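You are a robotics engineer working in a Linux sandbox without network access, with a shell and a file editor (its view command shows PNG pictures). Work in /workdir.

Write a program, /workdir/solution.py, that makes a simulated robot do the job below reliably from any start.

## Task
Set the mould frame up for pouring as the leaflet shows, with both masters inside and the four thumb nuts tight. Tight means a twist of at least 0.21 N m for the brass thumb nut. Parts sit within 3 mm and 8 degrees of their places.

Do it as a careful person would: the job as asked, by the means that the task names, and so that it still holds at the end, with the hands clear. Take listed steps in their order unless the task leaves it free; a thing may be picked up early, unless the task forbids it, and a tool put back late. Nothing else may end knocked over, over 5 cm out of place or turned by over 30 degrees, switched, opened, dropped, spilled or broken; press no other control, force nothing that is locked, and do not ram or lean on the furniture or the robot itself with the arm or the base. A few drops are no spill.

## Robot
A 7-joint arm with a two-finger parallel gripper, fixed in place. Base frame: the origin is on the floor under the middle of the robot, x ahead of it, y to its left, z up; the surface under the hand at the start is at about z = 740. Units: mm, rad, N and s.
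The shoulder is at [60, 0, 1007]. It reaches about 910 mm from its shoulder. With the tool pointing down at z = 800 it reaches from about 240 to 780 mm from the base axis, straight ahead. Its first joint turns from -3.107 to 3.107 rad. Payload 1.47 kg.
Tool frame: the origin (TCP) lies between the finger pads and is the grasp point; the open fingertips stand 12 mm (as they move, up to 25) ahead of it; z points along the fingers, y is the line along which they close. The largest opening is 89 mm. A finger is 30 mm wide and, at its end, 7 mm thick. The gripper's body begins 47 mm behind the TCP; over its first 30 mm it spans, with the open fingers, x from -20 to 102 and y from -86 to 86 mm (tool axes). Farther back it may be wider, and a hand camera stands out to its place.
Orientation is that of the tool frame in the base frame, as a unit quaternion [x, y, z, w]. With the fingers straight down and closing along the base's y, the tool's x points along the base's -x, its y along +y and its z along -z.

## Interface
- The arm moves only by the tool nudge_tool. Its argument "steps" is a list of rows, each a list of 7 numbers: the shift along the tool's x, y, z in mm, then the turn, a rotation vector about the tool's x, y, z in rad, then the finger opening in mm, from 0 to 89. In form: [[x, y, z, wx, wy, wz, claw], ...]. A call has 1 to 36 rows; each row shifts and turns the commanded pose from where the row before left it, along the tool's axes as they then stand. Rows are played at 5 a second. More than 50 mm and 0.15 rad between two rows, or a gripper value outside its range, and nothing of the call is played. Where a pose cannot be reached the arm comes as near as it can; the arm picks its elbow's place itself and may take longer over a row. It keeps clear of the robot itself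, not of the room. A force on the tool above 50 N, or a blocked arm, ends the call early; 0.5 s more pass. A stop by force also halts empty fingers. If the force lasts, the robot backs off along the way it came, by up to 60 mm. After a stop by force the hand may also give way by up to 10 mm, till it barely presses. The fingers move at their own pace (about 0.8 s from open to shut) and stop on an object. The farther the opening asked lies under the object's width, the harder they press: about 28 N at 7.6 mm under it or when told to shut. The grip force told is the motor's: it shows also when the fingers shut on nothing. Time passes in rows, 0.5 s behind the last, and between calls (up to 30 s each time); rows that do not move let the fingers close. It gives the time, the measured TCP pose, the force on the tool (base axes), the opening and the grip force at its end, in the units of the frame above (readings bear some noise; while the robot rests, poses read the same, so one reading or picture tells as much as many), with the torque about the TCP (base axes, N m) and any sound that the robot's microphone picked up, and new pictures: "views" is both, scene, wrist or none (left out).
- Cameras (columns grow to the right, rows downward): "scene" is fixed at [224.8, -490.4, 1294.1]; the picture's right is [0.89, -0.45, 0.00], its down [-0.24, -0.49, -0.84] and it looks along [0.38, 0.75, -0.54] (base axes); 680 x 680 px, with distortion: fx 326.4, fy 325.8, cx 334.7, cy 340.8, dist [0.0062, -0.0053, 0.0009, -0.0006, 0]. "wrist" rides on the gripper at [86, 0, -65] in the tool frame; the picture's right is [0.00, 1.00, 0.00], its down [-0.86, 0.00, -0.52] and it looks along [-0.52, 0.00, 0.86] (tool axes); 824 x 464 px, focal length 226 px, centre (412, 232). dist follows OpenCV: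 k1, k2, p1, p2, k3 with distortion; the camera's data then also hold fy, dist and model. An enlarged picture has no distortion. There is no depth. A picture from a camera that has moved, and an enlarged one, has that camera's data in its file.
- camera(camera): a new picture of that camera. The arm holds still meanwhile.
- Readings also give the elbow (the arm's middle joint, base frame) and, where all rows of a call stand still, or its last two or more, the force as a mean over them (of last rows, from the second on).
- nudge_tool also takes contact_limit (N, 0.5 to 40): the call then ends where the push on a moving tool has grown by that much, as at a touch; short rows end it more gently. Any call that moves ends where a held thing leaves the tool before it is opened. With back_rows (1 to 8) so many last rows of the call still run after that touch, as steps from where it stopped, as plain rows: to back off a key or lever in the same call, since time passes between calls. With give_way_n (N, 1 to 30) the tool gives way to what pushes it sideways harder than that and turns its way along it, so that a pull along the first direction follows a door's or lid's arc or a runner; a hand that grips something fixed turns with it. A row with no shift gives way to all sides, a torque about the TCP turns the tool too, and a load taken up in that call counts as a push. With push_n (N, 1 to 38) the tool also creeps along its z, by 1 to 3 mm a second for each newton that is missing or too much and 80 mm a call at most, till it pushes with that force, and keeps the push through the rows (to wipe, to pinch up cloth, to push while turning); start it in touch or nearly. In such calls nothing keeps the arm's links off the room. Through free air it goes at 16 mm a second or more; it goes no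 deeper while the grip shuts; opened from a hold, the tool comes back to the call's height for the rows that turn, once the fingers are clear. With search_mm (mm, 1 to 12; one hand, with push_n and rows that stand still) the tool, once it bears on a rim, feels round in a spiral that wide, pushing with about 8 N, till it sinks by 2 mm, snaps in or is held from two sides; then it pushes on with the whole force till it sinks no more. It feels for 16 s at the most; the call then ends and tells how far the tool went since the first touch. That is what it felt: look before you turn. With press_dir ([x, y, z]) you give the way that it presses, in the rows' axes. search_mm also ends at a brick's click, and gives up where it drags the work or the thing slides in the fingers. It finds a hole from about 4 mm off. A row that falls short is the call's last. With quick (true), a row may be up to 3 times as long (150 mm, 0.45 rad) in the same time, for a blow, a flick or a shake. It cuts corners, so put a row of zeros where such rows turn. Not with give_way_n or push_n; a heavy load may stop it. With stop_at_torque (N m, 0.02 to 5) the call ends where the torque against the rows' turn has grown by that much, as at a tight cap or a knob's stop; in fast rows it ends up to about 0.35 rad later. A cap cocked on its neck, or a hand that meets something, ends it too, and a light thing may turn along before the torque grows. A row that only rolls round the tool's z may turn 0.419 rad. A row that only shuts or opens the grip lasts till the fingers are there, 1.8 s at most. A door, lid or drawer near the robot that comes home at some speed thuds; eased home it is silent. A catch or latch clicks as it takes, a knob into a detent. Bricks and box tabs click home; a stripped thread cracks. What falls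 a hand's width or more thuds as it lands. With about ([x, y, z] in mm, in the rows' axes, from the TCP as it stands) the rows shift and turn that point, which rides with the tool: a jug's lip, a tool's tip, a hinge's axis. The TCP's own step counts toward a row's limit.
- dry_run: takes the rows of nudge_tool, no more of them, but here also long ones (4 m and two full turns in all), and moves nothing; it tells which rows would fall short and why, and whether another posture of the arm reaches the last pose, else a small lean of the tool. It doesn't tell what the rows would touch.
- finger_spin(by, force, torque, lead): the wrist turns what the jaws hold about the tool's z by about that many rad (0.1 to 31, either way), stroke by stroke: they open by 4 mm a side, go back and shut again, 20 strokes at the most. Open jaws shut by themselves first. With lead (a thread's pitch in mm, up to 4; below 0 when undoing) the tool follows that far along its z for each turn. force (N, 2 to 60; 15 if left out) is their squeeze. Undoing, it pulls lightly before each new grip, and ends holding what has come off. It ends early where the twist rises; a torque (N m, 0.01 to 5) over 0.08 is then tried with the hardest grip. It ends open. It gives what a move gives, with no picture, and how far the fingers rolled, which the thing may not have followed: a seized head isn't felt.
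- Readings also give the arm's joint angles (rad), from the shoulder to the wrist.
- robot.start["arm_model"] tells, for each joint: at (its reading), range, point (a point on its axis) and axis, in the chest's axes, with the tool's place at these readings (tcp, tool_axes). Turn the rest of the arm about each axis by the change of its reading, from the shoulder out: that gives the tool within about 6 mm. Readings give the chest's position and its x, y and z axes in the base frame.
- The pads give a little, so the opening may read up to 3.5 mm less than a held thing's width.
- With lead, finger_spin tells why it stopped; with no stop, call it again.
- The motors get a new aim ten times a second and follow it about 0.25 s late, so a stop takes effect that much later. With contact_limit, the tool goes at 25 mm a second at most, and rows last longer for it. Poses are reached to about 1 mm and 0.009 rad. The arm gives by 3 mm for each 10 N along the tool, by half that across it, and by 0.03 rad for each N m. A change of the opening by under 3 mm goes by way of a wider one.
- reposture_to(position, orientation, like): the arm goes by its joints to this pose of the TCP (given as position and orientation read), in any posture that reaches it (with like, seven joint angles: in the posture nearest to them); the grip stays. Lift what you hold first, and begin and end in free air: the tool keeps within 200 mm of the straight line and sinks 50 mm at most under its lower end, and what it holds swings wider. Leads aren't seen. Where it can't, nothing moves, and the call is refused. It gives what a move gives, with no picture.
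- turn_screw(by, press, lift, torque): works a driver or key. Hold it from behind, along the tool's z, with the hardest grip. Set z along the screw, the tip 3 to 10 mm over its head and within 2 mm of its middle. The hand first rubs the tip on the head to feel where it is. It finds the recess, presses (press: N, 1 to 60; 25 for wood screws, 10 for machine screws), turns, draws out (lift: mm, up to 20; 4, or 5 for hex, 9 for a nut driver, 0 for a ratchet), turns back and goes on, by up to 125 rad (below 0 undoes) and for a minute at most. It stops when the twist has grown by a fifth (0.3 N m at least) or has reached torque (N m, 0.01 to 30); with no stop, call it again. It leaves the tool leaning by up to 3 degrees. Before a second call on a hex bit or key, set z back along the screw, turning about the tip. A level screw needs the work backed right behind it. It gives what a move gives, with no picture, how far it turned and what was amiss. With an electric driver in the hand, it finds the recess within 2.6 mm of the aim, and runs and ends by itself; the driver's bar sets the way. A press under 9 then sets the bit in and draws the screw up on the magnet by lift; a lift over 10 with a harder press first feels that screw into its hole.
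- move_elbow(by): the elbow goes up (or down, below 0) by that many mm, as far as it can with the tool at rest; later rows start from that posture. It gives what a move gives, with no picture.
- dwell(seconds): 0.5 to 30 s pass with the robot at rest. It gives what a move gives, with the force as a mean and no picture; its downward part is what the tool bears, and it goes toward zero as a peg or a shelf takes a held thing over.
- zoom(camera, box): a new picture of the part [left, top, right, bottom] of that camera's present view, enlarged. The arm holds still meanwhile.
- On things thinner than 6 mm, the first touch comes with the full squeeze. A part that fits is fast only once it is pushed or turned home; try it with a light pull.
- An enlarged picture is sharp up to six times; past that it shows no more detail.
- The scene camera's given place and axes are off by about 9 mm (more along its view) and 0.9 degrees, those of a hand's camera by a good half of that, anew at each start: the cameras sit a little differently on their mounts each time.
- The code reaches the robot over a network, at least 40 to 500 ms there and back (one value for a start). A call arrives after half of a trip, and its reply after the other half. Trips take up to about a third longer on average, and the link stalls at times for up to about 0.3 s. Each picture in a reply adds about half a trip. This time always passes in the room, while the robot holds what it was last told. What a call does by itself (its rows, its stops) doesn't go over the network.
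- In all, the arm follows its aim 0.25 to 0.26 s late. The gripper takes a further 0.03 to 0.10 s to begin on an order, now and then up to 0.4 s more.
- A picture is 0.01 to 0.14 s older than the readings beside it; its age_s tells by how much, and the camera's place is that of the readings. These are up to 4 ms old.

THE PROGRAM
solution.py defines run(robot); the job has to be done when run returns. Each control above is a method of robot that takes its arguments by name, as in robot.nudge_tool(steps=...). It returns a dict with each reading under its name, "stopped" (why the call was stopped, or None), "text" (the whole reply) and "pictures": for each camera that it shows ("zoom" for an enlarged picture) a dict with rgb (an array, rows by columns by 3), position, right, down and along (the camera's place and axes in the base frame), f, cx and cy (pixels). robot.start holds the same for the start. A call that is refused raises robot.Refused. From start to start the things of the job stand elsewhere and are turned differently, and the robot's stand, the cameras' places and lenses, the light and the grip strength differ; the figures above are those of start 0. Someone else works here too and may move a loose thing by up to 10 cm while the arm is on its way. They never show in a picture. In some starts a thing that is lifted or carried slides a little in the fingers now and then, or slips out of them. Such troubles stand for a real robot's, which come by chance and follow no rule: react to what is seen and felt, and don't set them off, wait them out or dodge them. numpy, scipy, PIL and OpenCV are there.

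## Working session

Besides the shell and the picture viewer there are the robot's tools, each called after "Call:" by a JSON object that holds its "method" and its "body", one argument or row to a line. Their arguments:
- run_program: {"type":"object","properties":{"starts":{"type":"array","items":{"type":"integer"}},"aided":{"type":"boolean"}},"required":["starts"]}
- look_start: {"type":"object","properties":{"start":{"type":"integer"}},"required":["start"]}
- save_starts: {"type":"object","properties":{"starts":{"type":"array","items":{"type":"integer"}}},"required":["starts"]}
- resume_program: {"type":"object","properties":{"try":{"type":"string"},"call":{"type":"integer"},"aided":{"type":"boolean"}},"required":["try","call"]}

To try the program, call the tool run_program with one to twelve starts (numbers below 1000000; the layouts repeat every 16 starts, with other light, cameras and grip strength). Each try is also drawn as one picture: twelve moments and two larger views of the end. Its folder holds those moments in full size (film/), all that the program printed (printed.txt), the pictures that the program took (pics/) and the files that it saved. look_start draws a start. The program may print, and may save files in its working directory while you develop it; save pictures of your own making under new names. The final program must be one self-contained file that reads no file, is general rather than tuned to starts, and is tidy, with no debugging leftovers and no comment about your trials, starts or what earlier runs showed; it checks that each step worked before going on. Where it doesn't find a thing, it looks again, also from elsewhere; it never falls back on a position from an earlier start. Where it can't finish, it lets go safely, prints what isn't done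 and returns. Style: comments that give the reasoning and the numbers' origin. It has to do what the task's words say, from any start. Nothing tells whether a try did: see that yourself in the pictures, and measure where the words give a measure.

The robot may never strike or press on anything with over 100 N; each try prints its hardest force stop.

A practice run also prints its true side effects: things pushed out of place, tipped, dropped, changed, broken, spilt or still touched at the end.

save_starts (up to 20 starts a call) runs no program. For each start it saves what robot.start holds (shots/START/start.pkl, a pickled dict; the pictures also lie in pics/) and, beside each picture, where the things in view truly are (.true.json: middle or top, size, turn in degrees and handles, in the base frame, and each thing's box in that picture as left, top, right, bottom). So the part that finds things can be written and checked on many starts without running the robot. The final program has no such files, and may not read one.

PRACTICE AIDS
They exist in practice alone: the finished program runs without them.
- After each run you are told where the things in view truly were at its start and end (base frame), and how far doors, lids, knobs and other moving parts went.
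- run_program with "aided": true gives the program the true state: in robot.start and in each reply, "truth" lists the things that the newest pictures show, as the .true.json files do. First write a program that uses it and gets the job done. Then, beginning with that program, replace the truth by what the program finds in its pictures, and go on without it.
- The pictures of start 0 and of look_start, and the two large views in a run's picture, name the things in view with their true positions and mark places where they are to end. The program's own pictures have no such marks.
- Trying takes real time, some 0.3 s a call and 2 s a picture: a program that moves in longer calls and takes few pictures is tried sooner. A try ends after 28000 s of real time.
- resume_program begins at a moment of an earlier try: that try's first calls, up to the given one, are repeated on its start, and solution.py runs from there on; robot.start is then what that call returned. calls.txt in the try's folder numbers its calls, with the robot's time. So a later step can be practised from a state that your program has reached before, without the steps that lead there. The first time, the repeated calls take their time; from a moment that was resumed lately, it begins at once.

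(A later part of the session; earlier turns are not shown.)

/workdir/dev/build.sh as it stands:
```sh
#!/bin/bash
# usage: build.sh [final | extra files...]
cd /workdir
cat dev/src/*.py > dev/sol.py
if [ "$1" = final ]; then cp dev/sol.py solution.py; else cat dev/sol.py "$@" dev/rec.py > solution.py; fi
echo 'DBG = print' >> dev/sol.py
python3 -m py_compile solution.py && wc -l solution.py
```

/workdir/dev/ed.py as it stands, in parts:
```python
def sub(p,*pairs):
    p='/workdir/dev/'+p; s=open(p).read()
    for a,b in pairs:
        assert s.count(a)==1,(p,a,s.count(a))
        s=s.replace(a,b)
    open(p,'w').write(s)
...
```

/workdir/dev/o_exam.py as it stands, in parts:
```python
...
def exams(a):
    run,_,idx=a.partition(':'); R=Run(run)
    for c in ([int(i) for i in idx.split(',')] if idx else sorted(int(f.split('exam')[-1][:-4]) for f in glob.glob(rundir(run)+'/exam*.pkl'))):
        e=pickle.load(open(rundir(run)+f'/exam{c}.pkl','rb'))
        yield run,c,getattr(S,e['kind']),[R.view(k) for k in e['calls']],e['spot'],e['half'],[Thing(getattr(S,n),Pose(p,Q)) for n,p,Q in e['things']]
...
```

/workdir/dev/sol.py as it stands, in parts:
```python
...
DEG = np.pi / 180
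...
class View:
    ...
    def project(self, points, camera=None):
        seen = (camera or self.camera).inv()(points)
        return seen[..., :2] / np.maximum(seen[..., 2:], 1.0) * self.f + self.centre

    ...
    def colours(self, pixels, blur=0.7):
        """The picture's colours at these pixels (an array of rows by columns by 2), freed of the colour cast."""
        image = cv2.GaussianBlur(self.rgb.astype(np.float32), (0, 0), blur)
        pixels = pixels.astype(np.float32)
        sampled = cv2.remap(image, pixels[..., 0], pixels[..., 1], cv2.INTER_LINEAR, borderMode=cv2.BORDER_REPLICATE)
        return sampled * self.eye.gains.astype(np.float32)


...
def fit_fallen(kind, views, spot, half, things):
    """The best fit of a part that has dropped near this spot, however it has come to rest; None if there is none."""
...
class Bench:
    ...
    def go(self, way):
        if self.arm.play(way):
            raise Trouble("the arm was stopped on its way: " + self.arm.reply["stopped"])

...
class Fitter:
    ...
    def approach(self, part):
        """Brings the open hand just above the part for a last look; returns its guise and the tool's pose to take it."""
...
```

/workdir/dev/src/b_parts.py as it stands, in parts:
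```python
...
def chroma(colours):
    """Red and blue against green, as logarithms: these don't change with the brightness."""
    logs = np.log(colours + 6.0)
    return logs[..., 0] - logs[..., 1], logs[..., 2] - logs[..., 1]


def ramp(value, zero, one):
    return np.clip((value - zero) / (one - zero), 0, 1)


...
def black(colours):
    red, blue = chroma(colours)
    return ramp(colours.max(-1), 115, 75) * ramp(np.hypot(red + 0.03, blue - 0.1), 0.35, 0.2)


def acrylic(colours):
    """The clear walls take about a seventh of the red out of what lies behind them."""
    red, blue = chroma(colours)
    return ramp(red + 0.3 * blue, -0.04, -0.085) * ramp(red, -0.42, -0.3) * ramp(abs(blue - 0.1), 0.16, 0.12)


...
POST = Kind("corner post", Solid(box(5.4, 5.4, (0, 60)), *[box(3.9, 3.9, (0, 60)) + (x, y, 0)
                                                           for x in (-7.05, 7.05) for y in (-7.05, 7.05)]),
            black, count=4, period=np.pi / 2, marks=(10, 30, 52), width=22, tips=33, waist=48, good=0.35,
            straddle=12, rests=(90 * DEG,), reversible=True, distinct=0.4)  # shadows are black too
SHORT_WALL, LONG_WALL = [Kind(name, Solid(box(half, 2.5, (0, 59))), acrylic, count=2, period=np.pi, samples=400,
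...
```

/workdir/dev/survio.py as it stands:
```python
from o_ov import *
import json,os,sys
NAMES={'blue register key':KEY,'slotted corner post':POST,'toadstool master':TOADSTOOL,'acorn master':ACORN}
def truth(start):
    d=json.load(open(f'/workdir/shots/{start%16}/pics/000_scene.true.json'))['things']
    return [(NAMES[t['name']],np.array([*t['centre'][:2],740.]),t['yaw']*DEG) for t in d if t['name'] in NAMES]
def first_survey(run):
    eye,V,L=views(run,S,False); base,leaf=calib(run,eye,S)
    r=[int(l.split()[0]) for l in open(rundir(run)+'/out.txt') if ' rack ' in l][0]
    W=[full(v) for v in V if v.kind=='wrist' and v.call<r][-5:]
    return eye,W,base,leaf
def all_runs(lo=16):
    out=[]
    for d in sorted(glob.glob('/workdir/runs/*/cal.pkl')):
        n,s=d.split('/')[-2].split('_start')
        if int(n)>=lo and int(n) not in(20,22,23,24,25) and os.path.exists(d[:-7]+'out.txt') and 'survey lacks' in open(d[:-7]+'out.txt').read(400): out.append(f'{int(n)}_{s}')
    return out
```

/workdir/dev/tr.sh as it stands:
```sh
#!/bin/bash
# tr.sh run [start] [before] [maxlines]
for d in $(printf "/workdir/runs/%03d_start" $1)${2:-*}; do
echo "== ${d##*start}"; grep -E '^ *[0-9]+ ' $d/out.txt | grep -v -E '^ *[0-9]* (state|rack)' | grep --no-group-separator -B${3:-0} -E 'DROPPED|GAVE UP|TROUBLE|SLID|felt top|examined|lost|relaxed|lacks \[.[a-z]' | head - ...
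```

View /tmp/m.png

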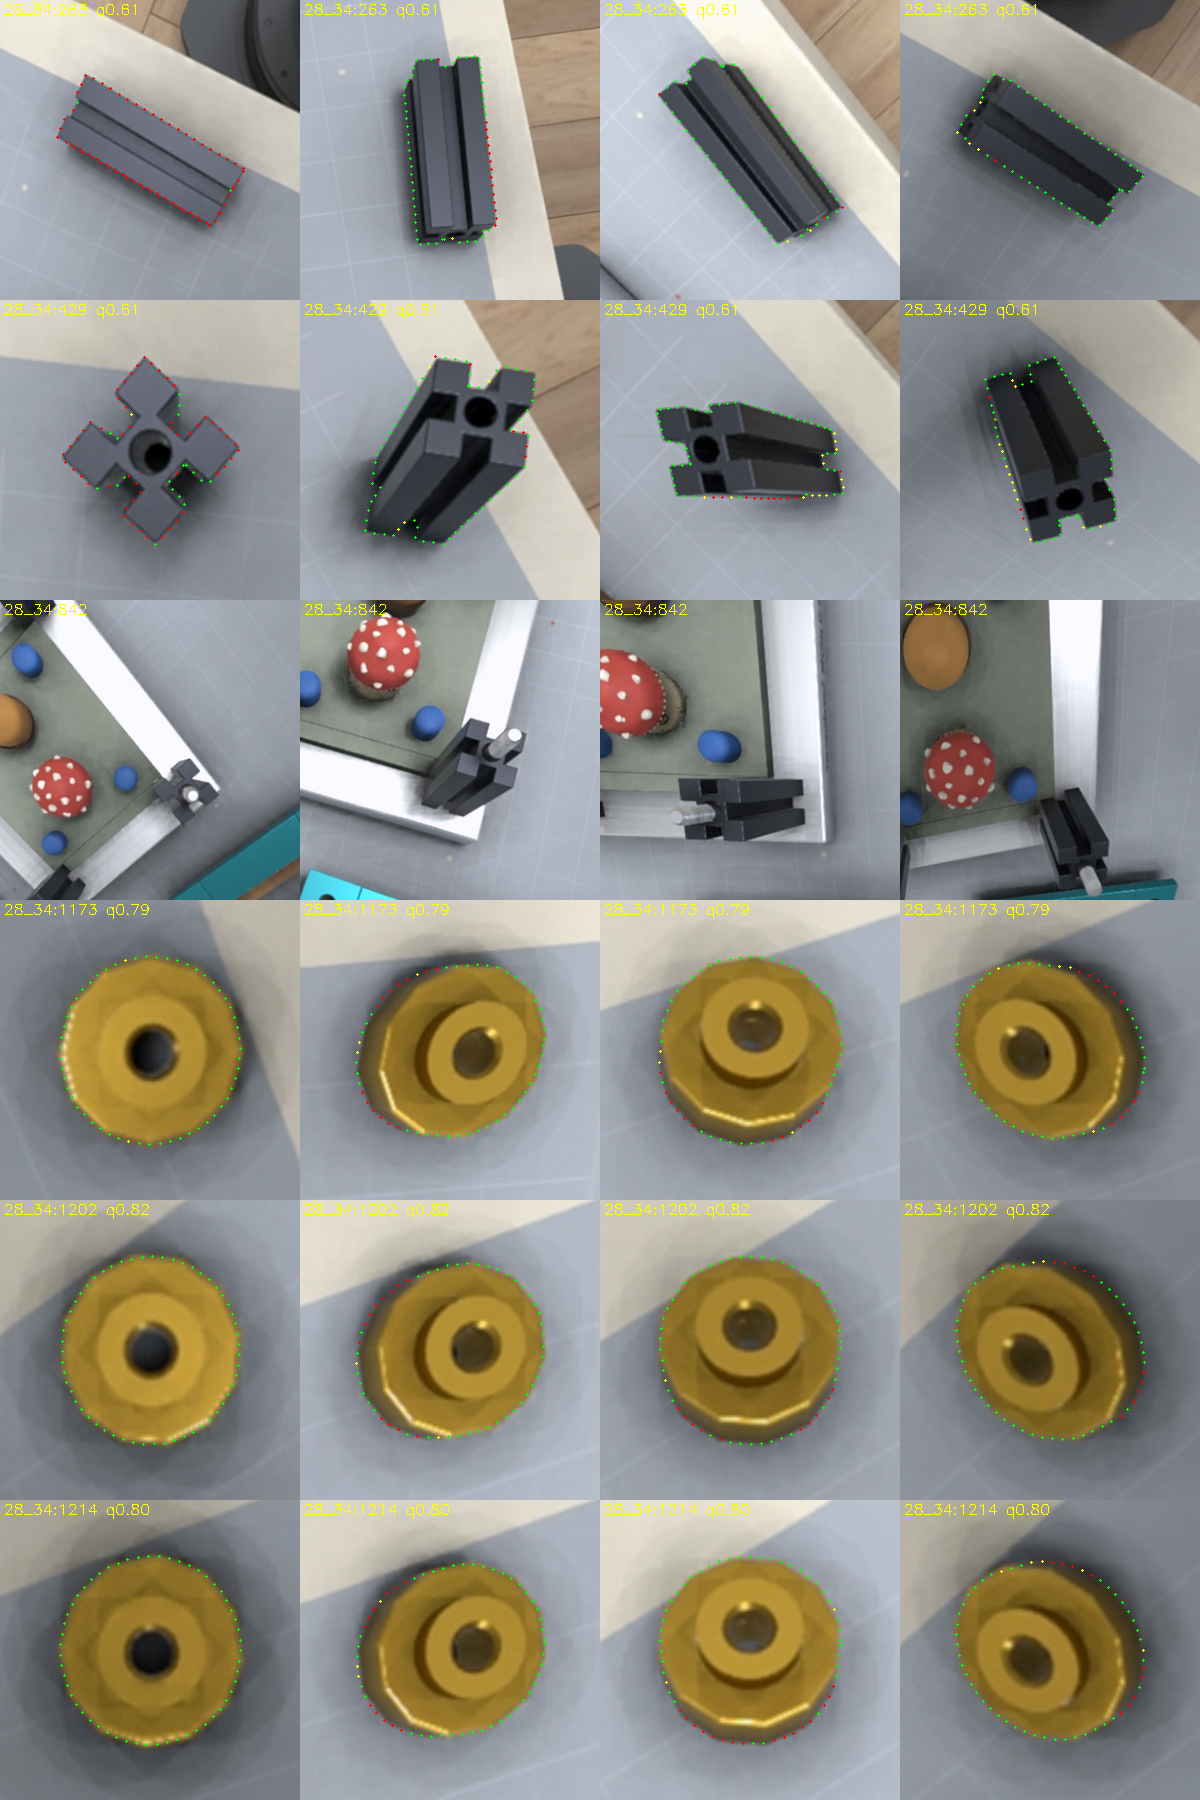

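```bash
cd /workdir/dev
cat o_stock.py | head -40; cat > /tmp/t1.py <<'E'
import sys; sys.path.insert(0,'/workdir/dev')
from o_exam import *
S.DBG=lambda *a:None
def mk(a,b):
    def f(colours):
        red, blue = chroma(colours)
        return ramp(colours.max(-1), a, b) * ramp(np.hypot(red + 0.03, blue - 0.1), 0.35, 0.2)
    return f
def glare(colours):
    red, blue = chroma(colours)
    return np.maximum(black(colours), ramp(colours.max(-1), 145, 125) * ramp(np.hypot(red, blue - 0.17), 0.11, 0.06))
E=list(exams('28_34:263,429,366,379,394,489,633,645,670,740'))
v=E[0][3][0]
for p in ([283.6,-130.8,762],[289,-130,762],[330,-130,740],[300,-130,740]):
    c=v.colours(v.project(np.array([[p]])),2)[0,0]; print(c,np.round(chroma(c),2))
for name,f in (('old',black),('loose',mk(150,115)),('glare',glare)):
    S.POST.likeness=f
    print(name,[(c,fit and round(fit.quality,2)) for run,c,kind,V,spot,half,things in E for fit in [S.fit_fallen(kind,V,spot,half,things)]])
E
OMP_NUM_THREADS=1 timeout 560 python3 /tmp/t1.py
```

```text
from survio import *
from o_map import bench_of
import time
S.DBG=lambda *a,**k:None
fs=S.fit_standing; Q=[]
def fs2(kind,*a,**k):
    f=fs(kind,*a,**k); Q.append((kind.name,f.quality,f.pose.p)); return f
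S.fit_standing=fs2
for run in all_runs()[int(sys.argv[1])::2]:
    eye,W,base,leaf=first_survey(run); T=truth(int(run.split('_')[1]))
    b=bench_of(rundir(run).split('/')[-1]+'/cal.pkl'); old=b.loose; b.loose=[]; b.fitted=[]; b.stood=[]; b.eye=eye
    b.find_rack=lambda near:[t for t in old if t.kind in(RACK,*ON_END)] if any(t.kind is RACK and norm(t.pose.p-near)<90 for t in old) else []
    Q.clear(); t0=time.time(); b.take_stock(W,True); dt=time.time()-t0
    err=[(round(min([norm(t.pose.p-p) for t in b.loose if t.kind is k]+[99]),1),k.name[-4:]) for k,p,y in T]
    low={}
    for t in b.loose:
        for n,q,p in Q:
            if n==t.kind.name and norm(p-t.pose.p)<.01: low[n[:4]]=min(low.get(n[:4],1),round(q,2))
    sh={}
    for t in b.loose:
        if t.kind in STANDS: continue
        pts=t.pose(t.kind.skin); s=np.mean([t.kind.likeness(v.colours(v.project(pts[None]))).mean() for v in nearest_views(W,t.middle,leaf,3)])
        sh[t.kind.name[:4]]=min(sh.get(t.kind.name[:4],1),round(float(s),2))
    print(run,[k.name for k in b.lacking()],max(err),*[f'{k}{v}' for k,v in low.items() if v<0.6],'| there',*[f'{k}{v}' for k,v in sh.items() if v<0.6],round(dt,1),flush=True)
[ 97.62 101.37 114.58] [-0.04  0.12]
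[106.36 110.53 124.67] [-0.04  0.11]
[156.19 162.8  172.65] [-0.04  0.06]
[107.88 112.44 118.62] [-0.04  0.05]
old [(263, 0.61), (429, 0.61), (366, None), (379, None), (394, 0.31), (489, 0.22), (633, None), (645, None), (670, None), (740, None)]
loose [(263, 0.94), (429, 0.85), (366, None), (379, 0.09), (394, 0.39), (489, 0.39), (633, None), (645, None), (670, 0.43), (740, 0.39)]
glare [(263, 0.89), (429, 0.8), (366, None), (379, None), (394, None), (489, 0.21), (633, None), (645, None), (670, None), (740, 0.07)]
```

```bash
cd /workdir/dev && python3 - <<'E'
from ed import *
sub('src/b_parts.py',
('''def acrylic(colours):''','''def anodised(colours):
    """Black, or the grey of a black face that mirrors the lamp; that is bluer than a shadow on the mat."""
    red, blue = chroma(colours)
    sheen = ramp(colours.max(-1), 145, 125) * ramp(np.hypot(red + 0.01, blue - 0.17), 0.11, 0.06)
    return np.maximum(black(colours), sheen)


def acrylic(colours):'''),
('''            black, count=4, period=np.pi / 2, marks=(10, 30, 52), width=22, tips=33, waist=48, good=0.35,
            straddle=12, rests=(90 * DEG,), reversible=True, distinct=0.4)  # shadows are black too''',
'''            anodised, mark_likeness=black, count=4, period=np.pi / 2, marks=(10, 30, 52), width=22, tips=33, waist=48,
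            good=0.35, straddle=12, rests=(90 * DEG,), reversible=True, distinct=0.4)  # shadows are black too'''))
E
cd ..; dev/build.sh dev/t_drop.py; cd dev; cat survio.py | head -30; (OMP_NUM_THREADS=1 timeout 560 python3 o_stock.py 0 > /tmp/s0.txt 2>&1 &  OMP_NUM_THREADS=1 timeout 560 python3 o_stock.py 1 > /tmp/s1.txt 2>&1; wait); cat /tmp/s0.txt /tmp/s1.txt | sed 's/np.float64//g; s/| there.*//' | cut -c1-130
```

```text
2052 solution.py
from o_ov import *
import json,os,sys
NAMES={'blue register key':KEY,'slotted corner post':POST,'toadstool master':TOADSTOOL,'acorn master':ACORN}
def truth(start):
    d=json.load(open(f'/workdir/shots/{start%16}/pics/000_scene.true.json'))['things']
    return [(NAMES[t['name']],np.array([*t['centre'][:2],740.]),t['yaw']*DEG) for t in d if t['name'] in NAMES]
def first_survey(run):
    eye,V,L=views(run,S,False); base,leaf=calib(run,eye,S)
    r=[int(l.split()[0]) for l in open(rundir(run)+'/out.txt') if ' rack ' in l][0]
    W=[full(v) for v in V if v.kind=='wrist' and v.call<r][-5:]
    return eye,W,base,leaf
def all_runs(lo=16):
    out=[]
    for d in sorted(glob.glob('/workdir/runs/*/cal.pkl')):
        n,s=d.split('/')[-2].split('_start')
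        if int(n)>=lo and int(n) not in(20,22,23,24,25) and os.path.exists(d[:-7]+'out.txt') and 'survey lacks' in open(d[:-7]+'out.txt').read(400): out.append(f'{int(n)}_{s}')
    return out
16_0 [] ((1.7), ' key') 
16_2 [] ((0.8), 'ster') 
17_5 [] ((1.5), 'post') 
17_7 [] ((2.2), 'post') corn0.56 funn0.58 
18_11 [] ((1.6), ' key') 
18_9 [] ((2.0), 'post') funn0.59 
19_13 [] ((0.8), ' key') 
19_15 [] ((1.5), ' key') corn0.51 
21_12 [] ((1.0), ' key') 
21_9 [] ((1.2), 'post') 
26_17 [] ((1.1), 'ster') 
26_19 [] ((1.2), ' key') 
26_21 [] ((1.1), 'post') 
26_23 [] ((2.4), 'post') 
28_32 [] ((1.1), ' key') 
28_35 [] ((0.9), 'post') 
16_1 [] ((1.6), 'ster') 
17_3 [] ((2.3), ' key') 
17_6 [] ((1.3), ' key') 
18_10 [] ((1.8), 'post') funn0.59 
18_8 [] ((0.9), ' key') 
19_12 [] ((1.0), ' key') 
19_14 [] ((1.6), ' key') 
21_11 [] ((2.0), ' key') 
21_15 [] ((1.2), 'ster') toad0.59 corn0.54 
26_16 [] ((1.4), ' key') 
26_18 [] ((1.1), 'ster') 
26_20 [] ((0.9), ' key') 
26_22 [] ((1.1), 'ster') 
26_26 [] ((1.2), 'post') funn0.55 thum0.47 
28_34 [] ((1.1), 'post') 
28_39 [] ((2.5), 'post') 
```

Call:
{"method": "run_program", "body": {
  "starts": [14,1,4,9,12,2],
  "aided": true
}}

```text
start 14: the program ran to its end; ended at 748 s after 604 calls; force stops 0; side effects: none; picture: runs/029_start14/film.png
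truly, at the start (base frame, mm): mould frame base middle [479.0, 371.0, 788.0], turned -50.0 degrees; toadstool master middle [393.0, 282.0, 762.0], turned -177.0 degrees; acorn master middle [556.0, 97.0, 762.0], turned -68.0 degrees; blue register key middle [325.0, 380.0, 751.0], turned -141.0 degrees; blue register key middle [767.0, 123.0, 751.0], turned -33.0 degrees; blue register key middle [340.0, 300.0, 751.0], turned -169.0 degrees; blue register key middle [869.0, 311.0, 751.0], turned 169.0 degrees; slotted corner post middle [265.0, 354.0, 770.0], turned -92.0 degrees; slotted corner post middle [198.0, 478.0, 770.0], turned -95.0 degrees; slotted corner post middle [125.0, 502.0, 770.0], turned -66.0 degrees; slotted corner post middle [455.0, 235.0, 770.0], turned -113.0 degrees; short acrylic wall middle [559.0, 211.0, 778.0], turned -51.0 degrees; short acrylic wall middle [588.0, 235.0, 778.0], turned -51.0 degrees; long acrylic wall middle [617.0, 258.0, 778.0], turned -51.0 degrees; long acrylic wall middle [646.0, 281.0, 778.0], turned -51.0 degrees; teal top plate middle [324.0, 515.0, 758.0], turned -40.0 degrees
truly, at the end (base frame, mm): mould frame base middle [479.0, 371.0, 788.0], turned -50.0 degrees; toadstool master middle [393.0, 282.0, 762.0], turned -177.0 degrees; acorn master middle [556.0, 97.0, 762.0], turned -68.0 degrees; blue register key middle [476.0, 421.0, 768.0], turned -122.0 degrees; blue register key middle [695.0, 162.0, 747.0], turned -44.0 degrees; blue register key middle [828.0, 271.0, 747.0], turned -136.0 degrees; blue register key middle [869.0, 311.0, 751.0], turned 169.0 degrees; slotted corner post middle [265.0, 354.0, 770.0], turned -92.0 degrees; slotted corner post middle [198.0, 478.0, 770.0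], turned -95.0 degrees; slotted corner post middle [125.0, 502.0, 770.0], turned -66.0 degrees; slotted corner post middle [455.0, 235.0, 770.0], turned -113.0 degrees; short acrylic wall middle [559.0, 211.0, 778.0], turned -51.0 degrees; short acrylic wall middle [588.0, 235.0, 778.0], turned -51.0 degrees; long acrylic wall middle [617.0, 258.0, 778.0], turned -51.0 degrees; long acrylic wall middle [646.0, 281.0, 778.0], turned -51.0 degrees; teal top plate middle [324.0, 515.0, 758.0], turned -40.0 degrees
Stopped: the blue key can't be stood upright.
 7 troubles

start 1: the program ran to its end; ended at 1211 s after 758 calls; force stops 0; side effects: none; picture: runs/029_start1/film.png
truly, at the start (base frame, mm): mould frame base middle [380.0, 338.0, 788.0], turned -51.0 degrees; toadstool master middle [320.0, 206.0, 762.0], turned -157.0 degrees; acorn master middle [404.0, 99.0, 762.0], turned -170.0 degrees; blue register key middle [533.0, 96.0, 751.0], turned -42.0 degrees; blue register key middle [539.0, 0.0, 751.0], turned 60.0 degrees; blue register key middle [377.0, 158.0, 751.0], turned -4.0 degrees; blue register key middle [712.0, 155.0, 751.0], turned 43.0 degrees; slotted corner post middle [138.0, 525.0, 770.0], turned 142.0 degrees; slotted corner post middle [124.0, 350.0, 770.0], turned -167.0 degrees; slotted corner post middle [90.0, 398.0, 770.0], turned 46.0 degrees; slotted corner post middle [229.0, 294.0, 770.0], turned -65.0 degrees; short acrylic wall middle [466.0, 162.0, 778.0], turned -51.0 degrees; short acrylic wall middle [495.0, 185.0, 778.0], turned -51.0 degrees; long acrylic wall middle [523.0, 209.0, 778.0], turned -51.0 degrees; long acrylic wall middle [552.0, 232.0, 778.0], turned -51.0 degrees;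 teal top plate middle [201.0, 431.0, 758.0], turned -43.0 degrees
truly, at the end (base frame, mm): mould frame base middle [380.0, 338.0, 788.0], turned -51.0 degrees; toadstool master middle [357.0, 360.0, 777.0], turned -40.0 degrees; acorn master middle [395.0, 319.0, 779.0], turned -87.0 degrees; blue register key middle [382.0, 288.0, 768.0], turned 88.0 degrees; blue register key middle [378.0, 388.0, 768.0], turned -158.0 degrees; blue register key middle [332.0, 350.0, 768.0], turned 120.0 degrees; blue register key middle [429.0, 326.0, 768.0], turned -28.0 degrees; slotted corner post middle [138.0, 525.0, 770.0], turned 142.0 degrees; slotted corner post middle [124.0, 350.0, 770.0], turned -167.0 degrees; slotted corner post middle [90.0, 398.0, 770.0], turned 46.0 degrees; slotted corner post middle [245.0, 334.0, 751.0], turned 40.0 degrees; short acrylic wall middle [466.0, 162.0, 778.0], turned -51.0 degrees; short acrylic wall middle [495.0, 185.0, 778.0], turned -51.0 degrees; long acrylic wall middle [523.0, 209.0, 778.0], turned -51.0 degrees; long acrylic wall middle [552.0, 232.0, 778.0], turned -51.0 degrees; teal top plate middle [201.0, 431.0, 758.0], turned -43.0 degrees
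Stopped: the hand can't get at the corner post.
 10 troubles

start 4: the program ran to its end; ended at 303 s after 180 calls; force stops 0; side effects: none; picture: runs/029_start4/film.png
truly, at the start (base frame, mm): mould frame base middle [458.0, -43.0, 788.0], turned -88.0 degrees; toadstool master middle [287.0, -54.0, 762.0], turned 148.0 degrees; acorn master middle [325.0, 4.0, 762.0], turned 116.0 degrees; blue register key middle [335.0, -92.0, 751.0], turned 57.0 degrees; blue register key middle [310.0, -177.0, 751.0], turned 55.0 degrees; blue register key middle [526.0, -329.0, 751.0], turned 37.0 degrees; blue register key middle [389.0, -368.0, 751.0], turned -74.0 degrees; slotted corner post middle [294.0, 172.0, 770.0], turned -118.0 degrees; slotted corner post middle [321.0, 101.0, 770.0], turned 74.0 degrees; slotted corner post middle [467.0, 288.0, 770.0], turned 168.0 degrees; slotted corner post middle [327.0, 54.0, 770.0], turned 72.0 degrees; short acrylic wall middle [368.0, -240.0, 778.0], turned -97.0 degrees; short acrylic wall middle [405.0, -245.0, 778.0], turned -97.0 degrees; long acrylic wall middle [441.0, -249.0, 778.0], turned -97.0 degrees; long acrylic wall middle [478.0, -254.0, 778.0], turned -97.0 degrees; teal top plate middle [464.0, 168.0, 758.0], turned -85.0 degrees
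truly, at the end (base frame, mm): mould frame base middle [458.0, -43.0, 788.0], turned -88.0 degrees; toadstool master middle [287.0, -54.0, 762.0], turned 148.0 degrees; acorn master middle [325.0, 4.0, 762.0], turned 116.0 degrees; blue register key middle [338.0, 16.0, 747.0], turned 76.0 degrees; blue register key middle [310.0, -177.0, 751.0], turned 55.0 degrees; blue register key middle [526.0, -329.0, 751.0], turned 37.0 degrees; blue register key middle [389.0, -368.0, 751.0], turned -74.0 degrees; slotted corner post middle [294.0, 172.0, 770.0], turned -118.0 degrees; slotted corner post middle [321.0, 101.0, 770.0], turned 74.0 degrees; slotted corner post middle [467.0, 288.0, 770.0], turned 168.0 degrees; slotted corner post middle [327.0, 54.0, 770.0], turned 72.0 degrees; short acrylic wall middle [368.0, -240.0, 778.0], turned -97.0 degrees; short acrylic wall middle [405.0, -245.0, 778.0], turned -97.0 degrees; long acrylic wall middle [441.0, -249.0, 778.0], turned -97.0 degrees; long acrylic wall middle [478.0, -254.0, 778.0], turned -97.0 degrees; teal top plate middle [464.0, 168.0, 758.0], turned -85.0 degrees
Stopped: the hand can't get at the blue key.
 6 troubles

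start 9: the program ran to its end; ended at 1214 s after 850 calls; force stops 0; side effects: frame toadstool on the floor; picture: runs/029_start9/film.png
truly, at the start (base frame, mm): mould frame base middle [382.0, 281.0, 788.0], turned -36.0 degrees; toadstool master middle [396.0, 80.0, 762.0], turned 82.0 degrees; acorn master middle [568.0, 50.0, 762.0], turned -42.0 degrees; blue register key middle [277.0, 209.0, 751.0], turned -138.0 degrees; blue register key middle [511.0, -20.0, 751.0], turned -92.0 degrees; blue register key middle [298.0, 147.0, 751.0], turned -66.0 degrees; blue register key middle [431.0, 45.0, 751.0], turned -172.0 degrees; slotted corner post middle [107.0, 391.0, 770.0], turned 21.0 degrees; slotted corner post middle [117.0, 474.0, 770.0], turned -143.0 degrees; slotted corner post middle [141.0, 363.0, 770.0], turned -29.0 degrees; slotted corner post middle [346.0, 633.0, 770.0], turned 103.0 degrees; short acrylic wall middle [498.0, 128.0, 778.0], turned -45.0 degrees; short acrylic wall middle [524.0, 154.0, 778.0], turned -45.0 degrees; long acrylic wall middle [550.0, 180.0, 778.0], turned -45.0 degrees; long acrylic wall middle [576.0, 206.0, 778.0], turned -45.0 degrees; teal top plate middle [241.0, 425.0, 758.0], turned -36.0 degrees
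truly, at the end (base frame, mm): mould frame base middle [382.0, 281.0, 788.0], turned -36.0 degrees; acorn master middle [401.0, 266.0, 779.0], turned 153.0 degrees; blue register key middle [367.0, 329.0, 768.0], turned -95.0 degrees; blue register key middle [432.0, 281.0, 768.0], turned 12.0 degrees; blue register key middle [332.0, 280.0, 768.0], turned -82.0 degrees; blue register key middle [396.0, 232.0, 768.0], turned -49.0 degrees; slotted corner post middle [359.0, 360.0, 787.0], turned -36.0 degrees; slotted corner post middle [404.0, 202.0, 787.0], turned -124.0 degrees; slotted corner post middle [300.0, 279.0, 787.0], turned -126.0 degrees; slotted corner post middle [464.0, 283.0, 787.0], turned 54.0 degrees; short acrylic wall middle [330.0, 319.0, 787.0], turned 54.0 degrees; short acrylic wall middle [434.0, 242.0, 787.0], turned 53.0 degrees; long acrylic wall middle [530.0, 44.0, 753.0], turned -175.0 degrees; long acrylic wall middle [577.0, 206.0, 778.0], turned -45.0 degrees; teal top plate middle [241.0, 425.0, 758.0], turned -36.0 degrees; orange pouring cone middle [63.0, 431.0, 765.0], turned 89.0 degrees
Stopped: the long wall is not where it was.
 9 troubles

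start 12: the program ran to its end; ended at 1111 s after 789 calls; force stops 0; side effects: none; picture: runs/029_start12/film.png
truly, at the start (base frame, mm): mould frame base middle [396.0, 378.0, 788.0], turned -136.0 degrees; toadstool master middle [311.0, 269.0, 762.0], turned 160.0 degrees; acorn master middle [359.0, 230.0, 762.0], turned -46.0 degrees; blue register key middle [506.0, 46.0, 751.0], turned 152.0 degrees; blue register key middle [470.0, 106.0, 751.0], turned -36.0 degrees; blue register key middle [634.0, 133.0, 751.0], turned 30.0 degrees; blue register key middle [428.0, 133.0, 751.0], turned -57.0 degrees; slotted corner post middle [246.0, 346.0, 770.0], turned 47.0 degrees; slotted corner post middle [236.0, 280.0, 770.0], turned -124.0 degrees; slotted corner post middle [137.0, 425.0, 770.0], turned -101.0 degrees; slotted corner post middle [397.0, 188.0, 770.0], turned 9.0 degrees; short acrylic wall middle [483.0, 189.0, 778.0], turned -33.0 degrees; short acrylic wall middle [503.0, 220.0, 778.0], turned -33.0 degrees; long acrylic wall middle [523.0, 251.0, 778.0], turned -33.0 degrees; long acrylic wall middle [544.0, 282.0, 778.0], turned -33.0 degrees; teal top plate middle [242.0, 532.0, 758.0], turned -69.0 degrees
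truly, at the end (base frame, mm): mould frame base middle [394.0, 378.0, 788.0], turned -135.0 degrees; toadstool master middle [449.0, 462.0, 763.0], turned 22.0 degrees; acorn master middle [377.0, 360.0, 779.0], turned -32.0 degrees; blue register key middle [345.0, 371.0, 768.0], turned 50.0 degrees; blue register key middle [401.0, 427.0, 768.0], turned -58.0 degrees; slotted corner post middle [312.0, 367.0, 787.0], turned 44.0 degrees; slotted corner post middle [403.0, 460.0, 787.0], turned -46.0 degrees; slotted corner post middle [384.0, 297.0, 787.0], turned -137.0 degrees; slotted corner post middle [475.0, 389.0, 787.0], turned 138.0 degrees; short acrylic wall middle [439.0, 424.0, 787.0], turned 135.0 degrees; short acrylic wall middle [348.0, 332.0, 787.0], turned 136.0 degrees; long acrylic wall middle [357.0, 413.0, 787.0], turned 46.0 degrees; long acrylic wall middle [430.0, 342.0, 787.0], turned 46.0 degrees; teal top plate middle [393.0, 378.0, 821.0], turned 45.0 degrees; orange pouring cone middle [362.0, 688.0, 765.0], turned 160.0 degrees; brass thumb nut middle [610.0, 146.0, 747.0], turned 46.0 degrees
Stopped: the thumb nut is not where it was.
 8 troubles

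start 2: the program ran to its end; ended at 418 s after 238 calls; force stops 0; side effects: none; picture: runs/029_start2/film.png
truly, at the start (base frame, mm): mould frame base middle [448.0, -69.0, 788.0], turned -92.0 degrees; toadstool master middle [299.0, -168.0, 762.0], turned 58.0 degrees; acorn master middle [324.0, -9.0, 762.0], turned 31.0 degrees; blue register key middle [346.0, -95.0, 751.0], turned 174.0 degrees; blue register key middle [423.0, -200.0, 751.0], turned -178.0 degrees; blue register key middle [308.0, -109.0, 751.0], turned 99.0 degrees; blue register key middle [547.0, -435.0, 751.0], turned -128.0 degrees; slotted corner post middle [525.0, 238.0, 770.0], turned -177.0 degrees; slotted corner post middle [300.0, -69.0, 770.0], turned -120.0 degrees; slotted corner post middle [291.0, -242.0, 770.0], turned -126.0 degrees; slotted corner post middle [300.0, 267.0, 770.0], turned 91.0 degrees; short acrylic wall middle [402.0, -284.0, 778.0], turned -85.0 degrees; short acrylic wall middle [438.0, -280.0, 778.0], turned -85.0 degrees; long acrylic wall middle [475.0, -277.0, 778.0], turned -85.0 degrees; long acrylic wall middle [512.0, -273.0, 778.0], turned -85.0 degrees; teal top plate middle [399.0, 134.0, 758.0], turned -95.0 degrees
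truly, at the end (base frame, mm): mould frame base middle [446.0, -70.0, 788.0], turned -90.0 degrees; toadstool master middle [299.0, -168.0, 762.0], turned 58.0 degrees; acorn master middle [324.0, -9.0, 762.0], turned 31.0 degrees; blue register key middle [405.0, -21.0, 776.0], turned 125.0 degrees; blue register key middle [305.0, -270.0, 747.0], turned 115.0 degrees; blue register key middle [417.0, -31.0, 768.0], turned -172.0 degrees; blue register key middle [547.0, -435.0, 751.0], turned -128.0 degrees; slotted corner post middle [525.0, 238.0, 770.0], turned -177.0 degrees; slotted corner post middle [300.0, -69.0, 770.0], turned -120.0 degrees; slotted corner post middle [291.0, -242.0, 770.0], turned -126.0 degrees; slotted corner post middle [300.0, 267.0, 770.0], turned 91.0 degrees; short acrylic wall middle [402.0, -284.0, 778.0], turned -85.0 degrees; short acrylic wall middle [438.0, -280.0, 778.0], turned -85.0 degrees; long acrylic wall middle [475.0, -277.0, 778.0], turned -85.0 degrees; long acrylic wall middle [512.0, -273.0, 778.0], turned -85.0 degrees; teal top plate middle [399.0, 134.0, 758.0], turned -95.0 degrees
Stopped: the hand can't get at the blue key.
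 6 troubles
```

```bash
cd /workdir; dev/tr.sh 29 '*' 0 45 | sed 's/the arm was stopped on its way: //; s/array//; s/harness: the held.*//; s/  */ /g' | grep -v 'TROUBLE $' | cut -c1-130
```

```text
== 1
 8 relaxed [1.218, -0.028, 0.016, 1.841, -0.002, 1.33, -1.798] None
 78 DROPPED blue key from [350. 267. 873.] in mould frame [ 36. -68. 132.]
 95 survey lacks ['blue key'] 22
 111 survey lacks ['blue key'] 22
 123 examined blue key [212. 224. 740.] (([212.5, 228.3, 746.9]), 90, 0.89, 1.0)
 231 TROUBLE the blue key has left the fingers | 5.1
 249 survey lacks ['blue key'] 21
 258 relaxed [0.054, -0.04, 0.017, 1.855, 0.002, 1.323, -0.716] None
 267 survey lacks ['blue key'] 21
 280 examined blue key [395. 348. 740.] (([395.8, 347.5, 776.4]), 1, 0.96, 1.0)
 322 DROPPED blue key from [382. 289. 840.] in mould frame [ 40. -30. 100.]
 330 felt top [ 0. 0.2 -0. ] [-1.1 0.4 1.1] True
 374 DROPPED acorn master from [395. 319. 819.] in mould frame [24. 0. 78.]
 379 TROUBLE the acorn master does not sit in its place | 31.0
 396 survey lacks ['acorn master'] 18
 411 survey lacks ['acorn master'] 18
 424 examined acorn master [308. 256. 740.] (([307.4, 255.2, 753.4]), 101, 0.93, 1.0)
 455 TROUBLE the arm fell short of a pose | 27.3
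 462 relaxed [-0.005, -0.035, 0.157, 1.85, 0.009, 1.323, -0.005] None
 514 DROPPED toadstool master from [365. 354. 862.] in mould frame [-22. -1. 122.]
 519 TROUBLE the toadstool master does not sit in its place | 39.1
 537 survey lacks ['toadstool master'] 17
 546 relaxed [0.044, -0.035, 0.023, 1.85, 0.003, 1.326, -0.717] None
 555 survey lacks ['toadstool master'] 17
 568 examined toadstool master [348. 369. 740.] (([360.3, 357.9, 780.1]), 110, 0.3, 0.99)
 580 examined toadstool master [401. 274. 740.] (([458.6, 215. , 789.1]), 12, 0.17, 0.87)
 592 examined toadstool master [324. 388. 740.] None
 604 examined toadstool master [433. 305. 740.] (([366.8, 353.4, 789.7]), 6, 0.23, 0.93)
 616 examined toadstool master [303. 434. 740.] None
 616 TROUBLE no toadstool master is to be seen | 88.6
 633 survey lacks ['toadstool master'] 17
 648 survey lacks ['toadstool master'] 17
 660 examined toadstool master [346. 371. 740.] (([357.7, 355.5, 780.3]), 112, 0.27, 1.0)
 672 examined toadstool master [371. 354. 740.] None
 684 examined toadstool master [418. 410. 740.] (([362.5, 356.2, 782.3]), 145, 0.24, 0.97)
 696 examined toadstool master [299. 396. 740.] (([353.8, 361.9, 786.7]), 169, 0.41, 0.88)
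 700 TROUBLE the toadstool master is not where it was | 46.3
 700 GAVE UP toadstool master the toadstool master is not where it was
 711 DROPPED corner post from [278. 337. 891.] in mould frame [-64. -79. 150.]
 740 examined corner post [229. 322. 740.] (([245.2, 333.8, 751.2]), 90, 0.84, 0.96)
 740 TROUBLE the hand can't get at the corner post | 88.8
 757 TROUBLE the hand can't get at the corner post | 88.8
 757 GAVE UP corner post the hand can't get at the corner post
== 12
 7 relaxed [0.787, -0.028, -0.075, 1.84, 0.0, 1.33, -1.799] None
 130 DROPPED blue key from [364. 336. 872.] in mould frame [ 53. 8. 131.]
 147 survey lacks ['blue key'] 20
 162 survey lacks ['blue key'] 20
 176 examined blue key [375. 323. 740.] (([374.7, 322.3, 776.6]), 1, 0.94, 1.0)
 273 DROPPED toadstool master from [412. 394. 819.] in mould frame [-22. 0. 78.]
 278 TROUBLE the toadstool master does not sit in its place | 38.7
 295 survey lacks ['toadstool master'] 17
 310 survey lacks ['toadstool master'] 17
 323 examined toadstool master [363. 314. 740.] None
 323 TROUBLE no toadstool master is to be seen | 88.7
 340 survey lacks ['toadstool master'] 17
 355 survey lacks ['toadstool master'] 17
 369 examined toadstool master [461. 240. 740.] (([506.2, 241.5, 770.8]), 75, 0.15, 0.66)
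 369 TROUBLE no toadstool master is to be seen | 88.7
 369 GAVE UP toadstool master no toadstool master is to be seen
 433 DROPPED corner post from [280. 357. 892.] in mould frame [ 98. -66. 151.]
 463 examined corner post [248. 346. 740.] (([248.5, 346.5, 770. ]), 0, 0.84, 1.0)
 671 DROPPED thumb nut from [407. 460. 847.] in mould frame [-65. -50. 107.]
 699 TROUBLE the thumb nut has not gone on its rod | 27.7
 700 TROUBLE stopped in row 1: the held thing left the tool; the commanded pose is now the measured one | stopped in r
 718 survey lacks ['thumb nut'] 7
 733 survey lacks ['thumb nut'] 7
 746 examined thumb nut [404. 459. 740.] (([405.3, 464.8, 840.1]), 82, 0.3, 1.0)
 759 examined thumb nut [389. 703. 740.] (([359.4, 688. , 797.6]), 171, 0.25, 0.68)
 771 examined thumb nut [406. 733. 740.] (([359.3, 689. , 795.8]), 17, 0.16, 0.67)
 783 examined thumb nut [445. 427. 740.] (([403.3, 460.1, 840.8]), 134, 0.27, 0.83)
 787 TROUBLE the thumb nut is not where it was | 41.0
 787 GAVE UP thumb nut the thumb nut is not where it was
== 14
 10 relaxed [0.126, -0.035, -0.093, 1.848, -0.009, 1.325, -1.976] None
 77 DROPPED blue key from [339. 300. 831.] in mould frame [ -35. -153. 91.]
 93 survey lacks ['blue key'] 22
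 120 examined blue key [342. 304. 740.] (([339.1, 300.6, 747.5]), 89, 0.84, 1.0)
 236 TROUBLE the blue key can't be stood upright | 14.0
 259 TROUBLE the blue key has left the fingers | stopped in row 3: the held thing left th 5.6
 259 GAVE UP blue key the blue key has left the fingers
 263 TROUBLE the blue key has left the fingers | 5.6
 323 DROPPED blue key from [693. 161. 855.] in mould frame [299. 31. 115.]
 327 TROUBLE the blue key has left the fingers | 5.8
 344 survey lacks ['blue key'] 20
 371 examined blue key [661. 126. 740.] (([658.1, 126.3, 747.3]), 91, 0.84, 1.0)
 437 hold [ 0.04 -0.02 -0.04] [ 2.16 -0.04 -1.77] 5.0 0.29 0.59 SLID
 489 TROUBLE the blue key can't be stood upright | 13.4
 593 TROUBLE the blue key can't be stood upright | 13.7
 593 GAVE UP blue key the blue key can't be stood upright
== 2
 8 relaxed [0.969, -0.028, -0.398, 1.838, -0.012, 1.332, -1.799] None
 117 DROPPED blue key from [383. -77. 872.] in mould frame [ 10. -65. 132.]
 134 survey lacks ['blue key'] 21
 151 survey lacks ['blue key'] 21
 164 examined blue key [408. -19. 740.] (([405.3, -19.5, 775.3]), 179, 0.88, 0.99)
 173 TROUBLE there is no room to set the blue key down | 13.6
 173 TROUBLE there is no room to set the blue key down | 13.6
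 173 GAVE UP blue key there is no room to set the blue key down
 186 DROPPED blue key from [ 422. -201. 872.] in mould frame [132. -22. 132.]
 219 examined blue key [ 309. -267. 740.] (([ 305.2, -270. , 747.2]), 89, 0.84, 0.86)
 219 TROUBLE the hand can't get at the blue key | 88.8
 237 TROUBLE the hand can't get at the blue key | 88.8
 237 GAVE UP blue key the hand can't get at the blue key
== 4
 8 relaxed [-0.747, -0.031, 0.367, 1.843, 0.014, 1.332, 1.801] None
 79 DROPPED blue key from [365. -63. 872.] in mould frame [ 18. -94. 132.]
 96 survey lacks ['blue key'] 22
 113 survey lacks ['blue key'] 22
 127 examined blue key [343. 15. 740.] (([337.8, 16. , 746.9]), 89, 0.87, 0.69)
 127 TROUBLE the hand can't get at the blue key | 88.3
 145 TROUBLE the hand can't get at the blue key | 88.3
 145 GAVE UP blue key the hand can't get at the blue key
 145 TROUBLE the hand can't get at the blue key | 88.3
 162 TROUBLE the hand can't get at the blue key | 88.3
 179 TROUBLE the hand can't get at the blue key | 88.3
 179 GAVE UP blue key the hand can't get at the blue key
== 9
 9 relaxed [0.382, -0.037, -0.061, 1.852, -0.003, 1.326, -1.948] None
 38 relaxed [-0.733, 0.037, 1.674, 1.815, -0.204, 1.377, 1.719] None
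 184 DROPPED acorn master from [567. 50. 883.] in mould frame [286. -76. 143.]
 201 survey lacks ['acorn master'] 18
 217 survey lacks ['acorn master'] 18
 230 examined acorn master [498. 31. 740.] (([547.8, 16.7, 753.3]), 102, 0.92, 1.0)
 256 relaxed [0.415, -0.033, -0.314, 1.848, -0.01, 1.326, 0.874] None
 289 DROPPED toadstool master from [385. 151. 884.] in mould frame [ 79. -103. 143.]
 306 survey lacks ['toadstool master'] 17
 322 survey lacks ['toadstool master'] 17
 335 examined toadstool master [376. 222. 740.] None
 335 TROUBLE no toadstool master is to be seen | 88.3
 353 survey lacks ['toadstool master'] 17
 370 survey lacks ['toadstool master'] 17
 383 examined toadstool master [418. 250. 740.] None
 383 TROUBLE no toadstool master is to be seen | 88.5
 383 GAVE UP toadstool master no toadstool master is to be seen
 394 DROPPED corner post from [142. 362. 851.] in mould frame [-242. -77. 110.]
 423 examined corner post [141. 363. 740.] (([141.2, 363.1, 770. ]), 0, 0.9, 0.98)
 436 hold [ 0.56 -0.08 -0.04] [ 1.39 0.06 -12.01] -8.0 0.54 0.95 SLID
 459 hold [ 0.22 -0.58 -0. ] [ 0.83 -0.63 -3.17] -9.0 0.34 0.4 SLID
 490 felt top [1.4 0.1 0.5] [-0.1 -0.5 1.1] True
 534 DROPPED corner post from [463. 282. 878.] in mould frame [ 65. 50. 138.]
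 541 felt top [0.2 0.7 0.6] [-0.5 0. 4.3] True
 551 DROPPED short wall from [498. 128. 891.] in mould frame [184. -54. 150.]
 568 survey lacks ['short wall'] 12
 585 survey lacks ['short wall'] 12
 597 examined short wall [492. 133. 740.] (([540.4, 165.2, 829.2]), 37, 0.21, 0.64)
 610 examined short wall [ 783. -141. 740.] (([ 799.6, -201.1, 787.3]), 118, 0.08, 1.0)
 623 examined short wall [368. 346. 740.] None
 635 examined short wall [515. 101. 740.] (([495.6, 127.3, 777.3]), 176, 0.85, 0.65)
 693 DROPPED long wall from [471. 203. 890.] in mould frame [118. -9. 149.]
 710 survey lacks ['long wall'] 10
 727 survey lacks ['long wall'] 10
 740 examined long wall [449. 196. 740.] (([478. , 193.1, 761.9]), 90, 0.93, 0.91)
 755 relaxed [2.173, -0.175, -1.73, 1.765, 0.01, 1.421, 1.208] None
 769 relaxed [0.208, -0.038, -0.11, 1.855, -0.014, 1.323, 0.014] None
 773 TROUBLE the long wall is not where it was | 19.4
 790 survey lacks ['long wall'] 10
 806 survey lacks ['long wall'] 10
```

```bash
cd /workdir && awk '$1>=120 && $1<=264' runs/029_start14/out.txt | grep -v -E 'likely|  fit |lead' | sed 's/  */ /g' | cut -c1-120; echo; awk '$1>=123 && $1<=232' runs/029_start1/out.txt | grep -v -E 'likely|  fit |lead' | sed 's/  */ /g' | cut -c1-120 | head -24
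```

```text
 120 examined blue key [342. 304. 740.] (array([339.1, 300.6, 747.5]), 89, 0.84, 1.0)
 120 survey lacks [] 23
 120 state 0 t 140.7
 124 blue key [334. 291. 747.] seen [0.1 0. 0. ] 0.94 1.0 tilt 68 21 gap 12.2
 127 width 13.6 [ 0.2 0. -0. ] [-0. -0.2 -0.2] 22.7
 132 hold [ 0.23 0.02 -0.02] [2.17 0.02 0.99] -3.0 0.93 0.84 
 135 set down 90 [703.8 169.9 747.5] [ 1.5 -0.5 0.6] True
 141 blue key [704. 170. 747.] seen [0.2 0.5 0. ] 0.76 1.0 tilt 54 36 gap 20.0
 145 width 13.6 [-0.1 0.1 -0.2] [ 0.1 0.1 -0.8] 20.2
 151 hold [-0.28 0.02 0.1 ] [2.16 0.02 0.77] 3.0 0.7 0.56 
 154 set down 90 [701.8 171.7 747.1] [-0.4 1.2 0.2] True
 160 blue key [702. 172. 747.] seen [ 0.1 -0.1 0. ] 0.79 1.0 tilt 54 36 gap 17.6
 164 width 13.6 [ 0.2 -0.1 0. ] [-0.3 -0.7 -0.3] 19.3
 169 hold [-0.32 -0. 0.1 ] [ 2.35 -0.01 0.87] -1.0 0.73 0.59 
 172 set down 90 [702.8 169.6 747. ] [ 0.4 -0.9 0.1] True
 178 blue key [703. 170. 747.] seen [0. 0. 0.] 0.78 1.0 tilt 54 36 gap 19.5
 182 width 13.7 [ 0. -0.1 0.1] [ 0.4 -0.1 -0.2] 19.7
 187 hold [-0.05 0.01 -0.11] [1.97 0. 0.36] 8.0 0.81 0.58 
 190 set down 90 [702.4 170.5 746.9] [0.1 0.1 0. ] True
 196 blue key [702. 170. 747.] seen [ 0.3 -0.2 0. ] 0.76 1.0 tilt 54 36 gap 18.1
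 200 width 13.5 [ 0. 0.2 -0. ] [-0.2 1. 0.1] 20.0
 205 hold [-0.46 -0.09 0.21] [ 2.62 -0.07 1.31] -0.0 0.71 0.62 
 208 set down 90 [702.2 171. 747.4] [-0. 0.6 0.5] True
 214 blue key [702. 171. 747.] seen [-0.4 0.8 0. ] 0.82 1.0 tilt 54 36 gap 17.9
 217 width 13.8 [ 0.2 -0.1 -0.3] [-0. 0.2 -0.6] 20.5
 222 hold [-0.35 -0. 0.06] [2.48 0.01 0.99] -0.0 0.72 0.76 
 225 set down 90 [702.6 170.8 747. ] [0.3 0.3 0.1] True
 231 blue key [703. 171. 747.] seen [-0. 0.1 0. ] 0.8 1.0 tilt 54 36 gap 18.5
 235 width 14.0 [ 0.2 0.2 -0.2] [ 0.6 -0.2 -0.7] 19.5
 236 TROUBLE the blue key can't be stood upright | 14.0
 240 hold [-0.13 0.06 -0.11] [2.28 0.05 0.53] 1.0 0.78 0.59 
 243 set down 90 [702.5 170. 746.8] [ 0.2 -0.5 -0.1] True
 249 blue key [702. 170. 747.] seen [-0.3 0.3 0. ] 0.76 1.0 tilt 54 36 gap 19.3
 252 width 13.8 [-0.3 -0.3 0.2] [-0.1 -0. -0.6] 19.9
 257 hold [-0.25 0.03 0.05] [2.7 0.02 1.17] -1.0 0.76 0.63 
 259 set down 90 [703.1 169.3 760.4] [ 0.8 -1.3 13.5] True
 259 TROUBLE the blue key has left the fingers | stopped in row 3: the held thing left th 5.6
 259 GAVE UP blue key the blue key has left the fingers
 263 TROUBLE the blue key has left the fingers | 5.6

 123 examined blue key [212. 224. 740.] (array([212.5, 228.3, 746.9]), 90, 0.89, 1.0)
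 123 state 0 t 186.7
 128 blue key [211. 239. 747.] seen [-0.4 -0.5 0. ] 0.94 1.0 tilt 80 10 gap 25.0
 132 width 14.1 [-0.1 -0.1 0.1] [ 0.3 -0.1 0.4] 24.2
 138 hold [-0.34 -0.17 0.12] [ 2.18 -0.11 1.97] -14.0 0.91 0.81 
 141 set down 90 [224.1 573.1 746.9] [-0.4 0.1 0. ] True
 147 blue key [224. 573. 747.] seen [-2.6 0.8 0. ] 0.85 1.0 tilt 45 45 gap 2.3
 151 width 13.7 [-0.2 0. 0. ] [ 0.2 -0. 0.4] 20.4
 156 hold [ 0.21 -0.19 0.03] [ 2.23 -0.13 -0.01] -5.0 0.82 0.78 
 159 set down 90 [279.6 518.8 746.4] [ 0.5 -0.7 -0.4] True
 165 blue key [280. 519. 747.] seen [ 0.7 -0.2 0. ] 0.83 1.0 tilt 36 54 gap 7.1
 169 width 13.8 [ 0.3 -0.2 0.2] [-0.1 -0.3 1. ] 20.8
 174 hold [-0.09 -0.14 -0.18] [ 0.17 -0.13 -0.26] -2.0 0.83 0.82 
 177 set down 0 [583.8 97.9 744.5] [ 0.3 1.3 -0. ] True
 184 blue key [584. 98. 740.] seen [ 0.1 -1.1 0. ] 1.0 1.0 tilt 0 0 gap 14.2
 188 width 13.5 [-0.2 0.2 -0. ] [ 0.6 -0.1 -0.1] 20.1
 193 base [0.29 0.17 0. ] 0 0.98 1.0
 195 hold [ 0.67 -0.16 0.17] [ 0.19 -0.17 0.67] 5.0 0.96 0.97 
 198 first [ 0.2 -0.1 7.6]
 210 touch 12 [-0.5 -0.6 4.2]
 211 down [-0.4 -0.4 0.1] [-2. -1. 0.] False
 216 base [-0.07 0.28 0. ] -2 0.95 0.95
 216 sits [-0.03 -0.43 -0.01] -0.0 0.98 0.84
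 216 state 1 t 329.4
```

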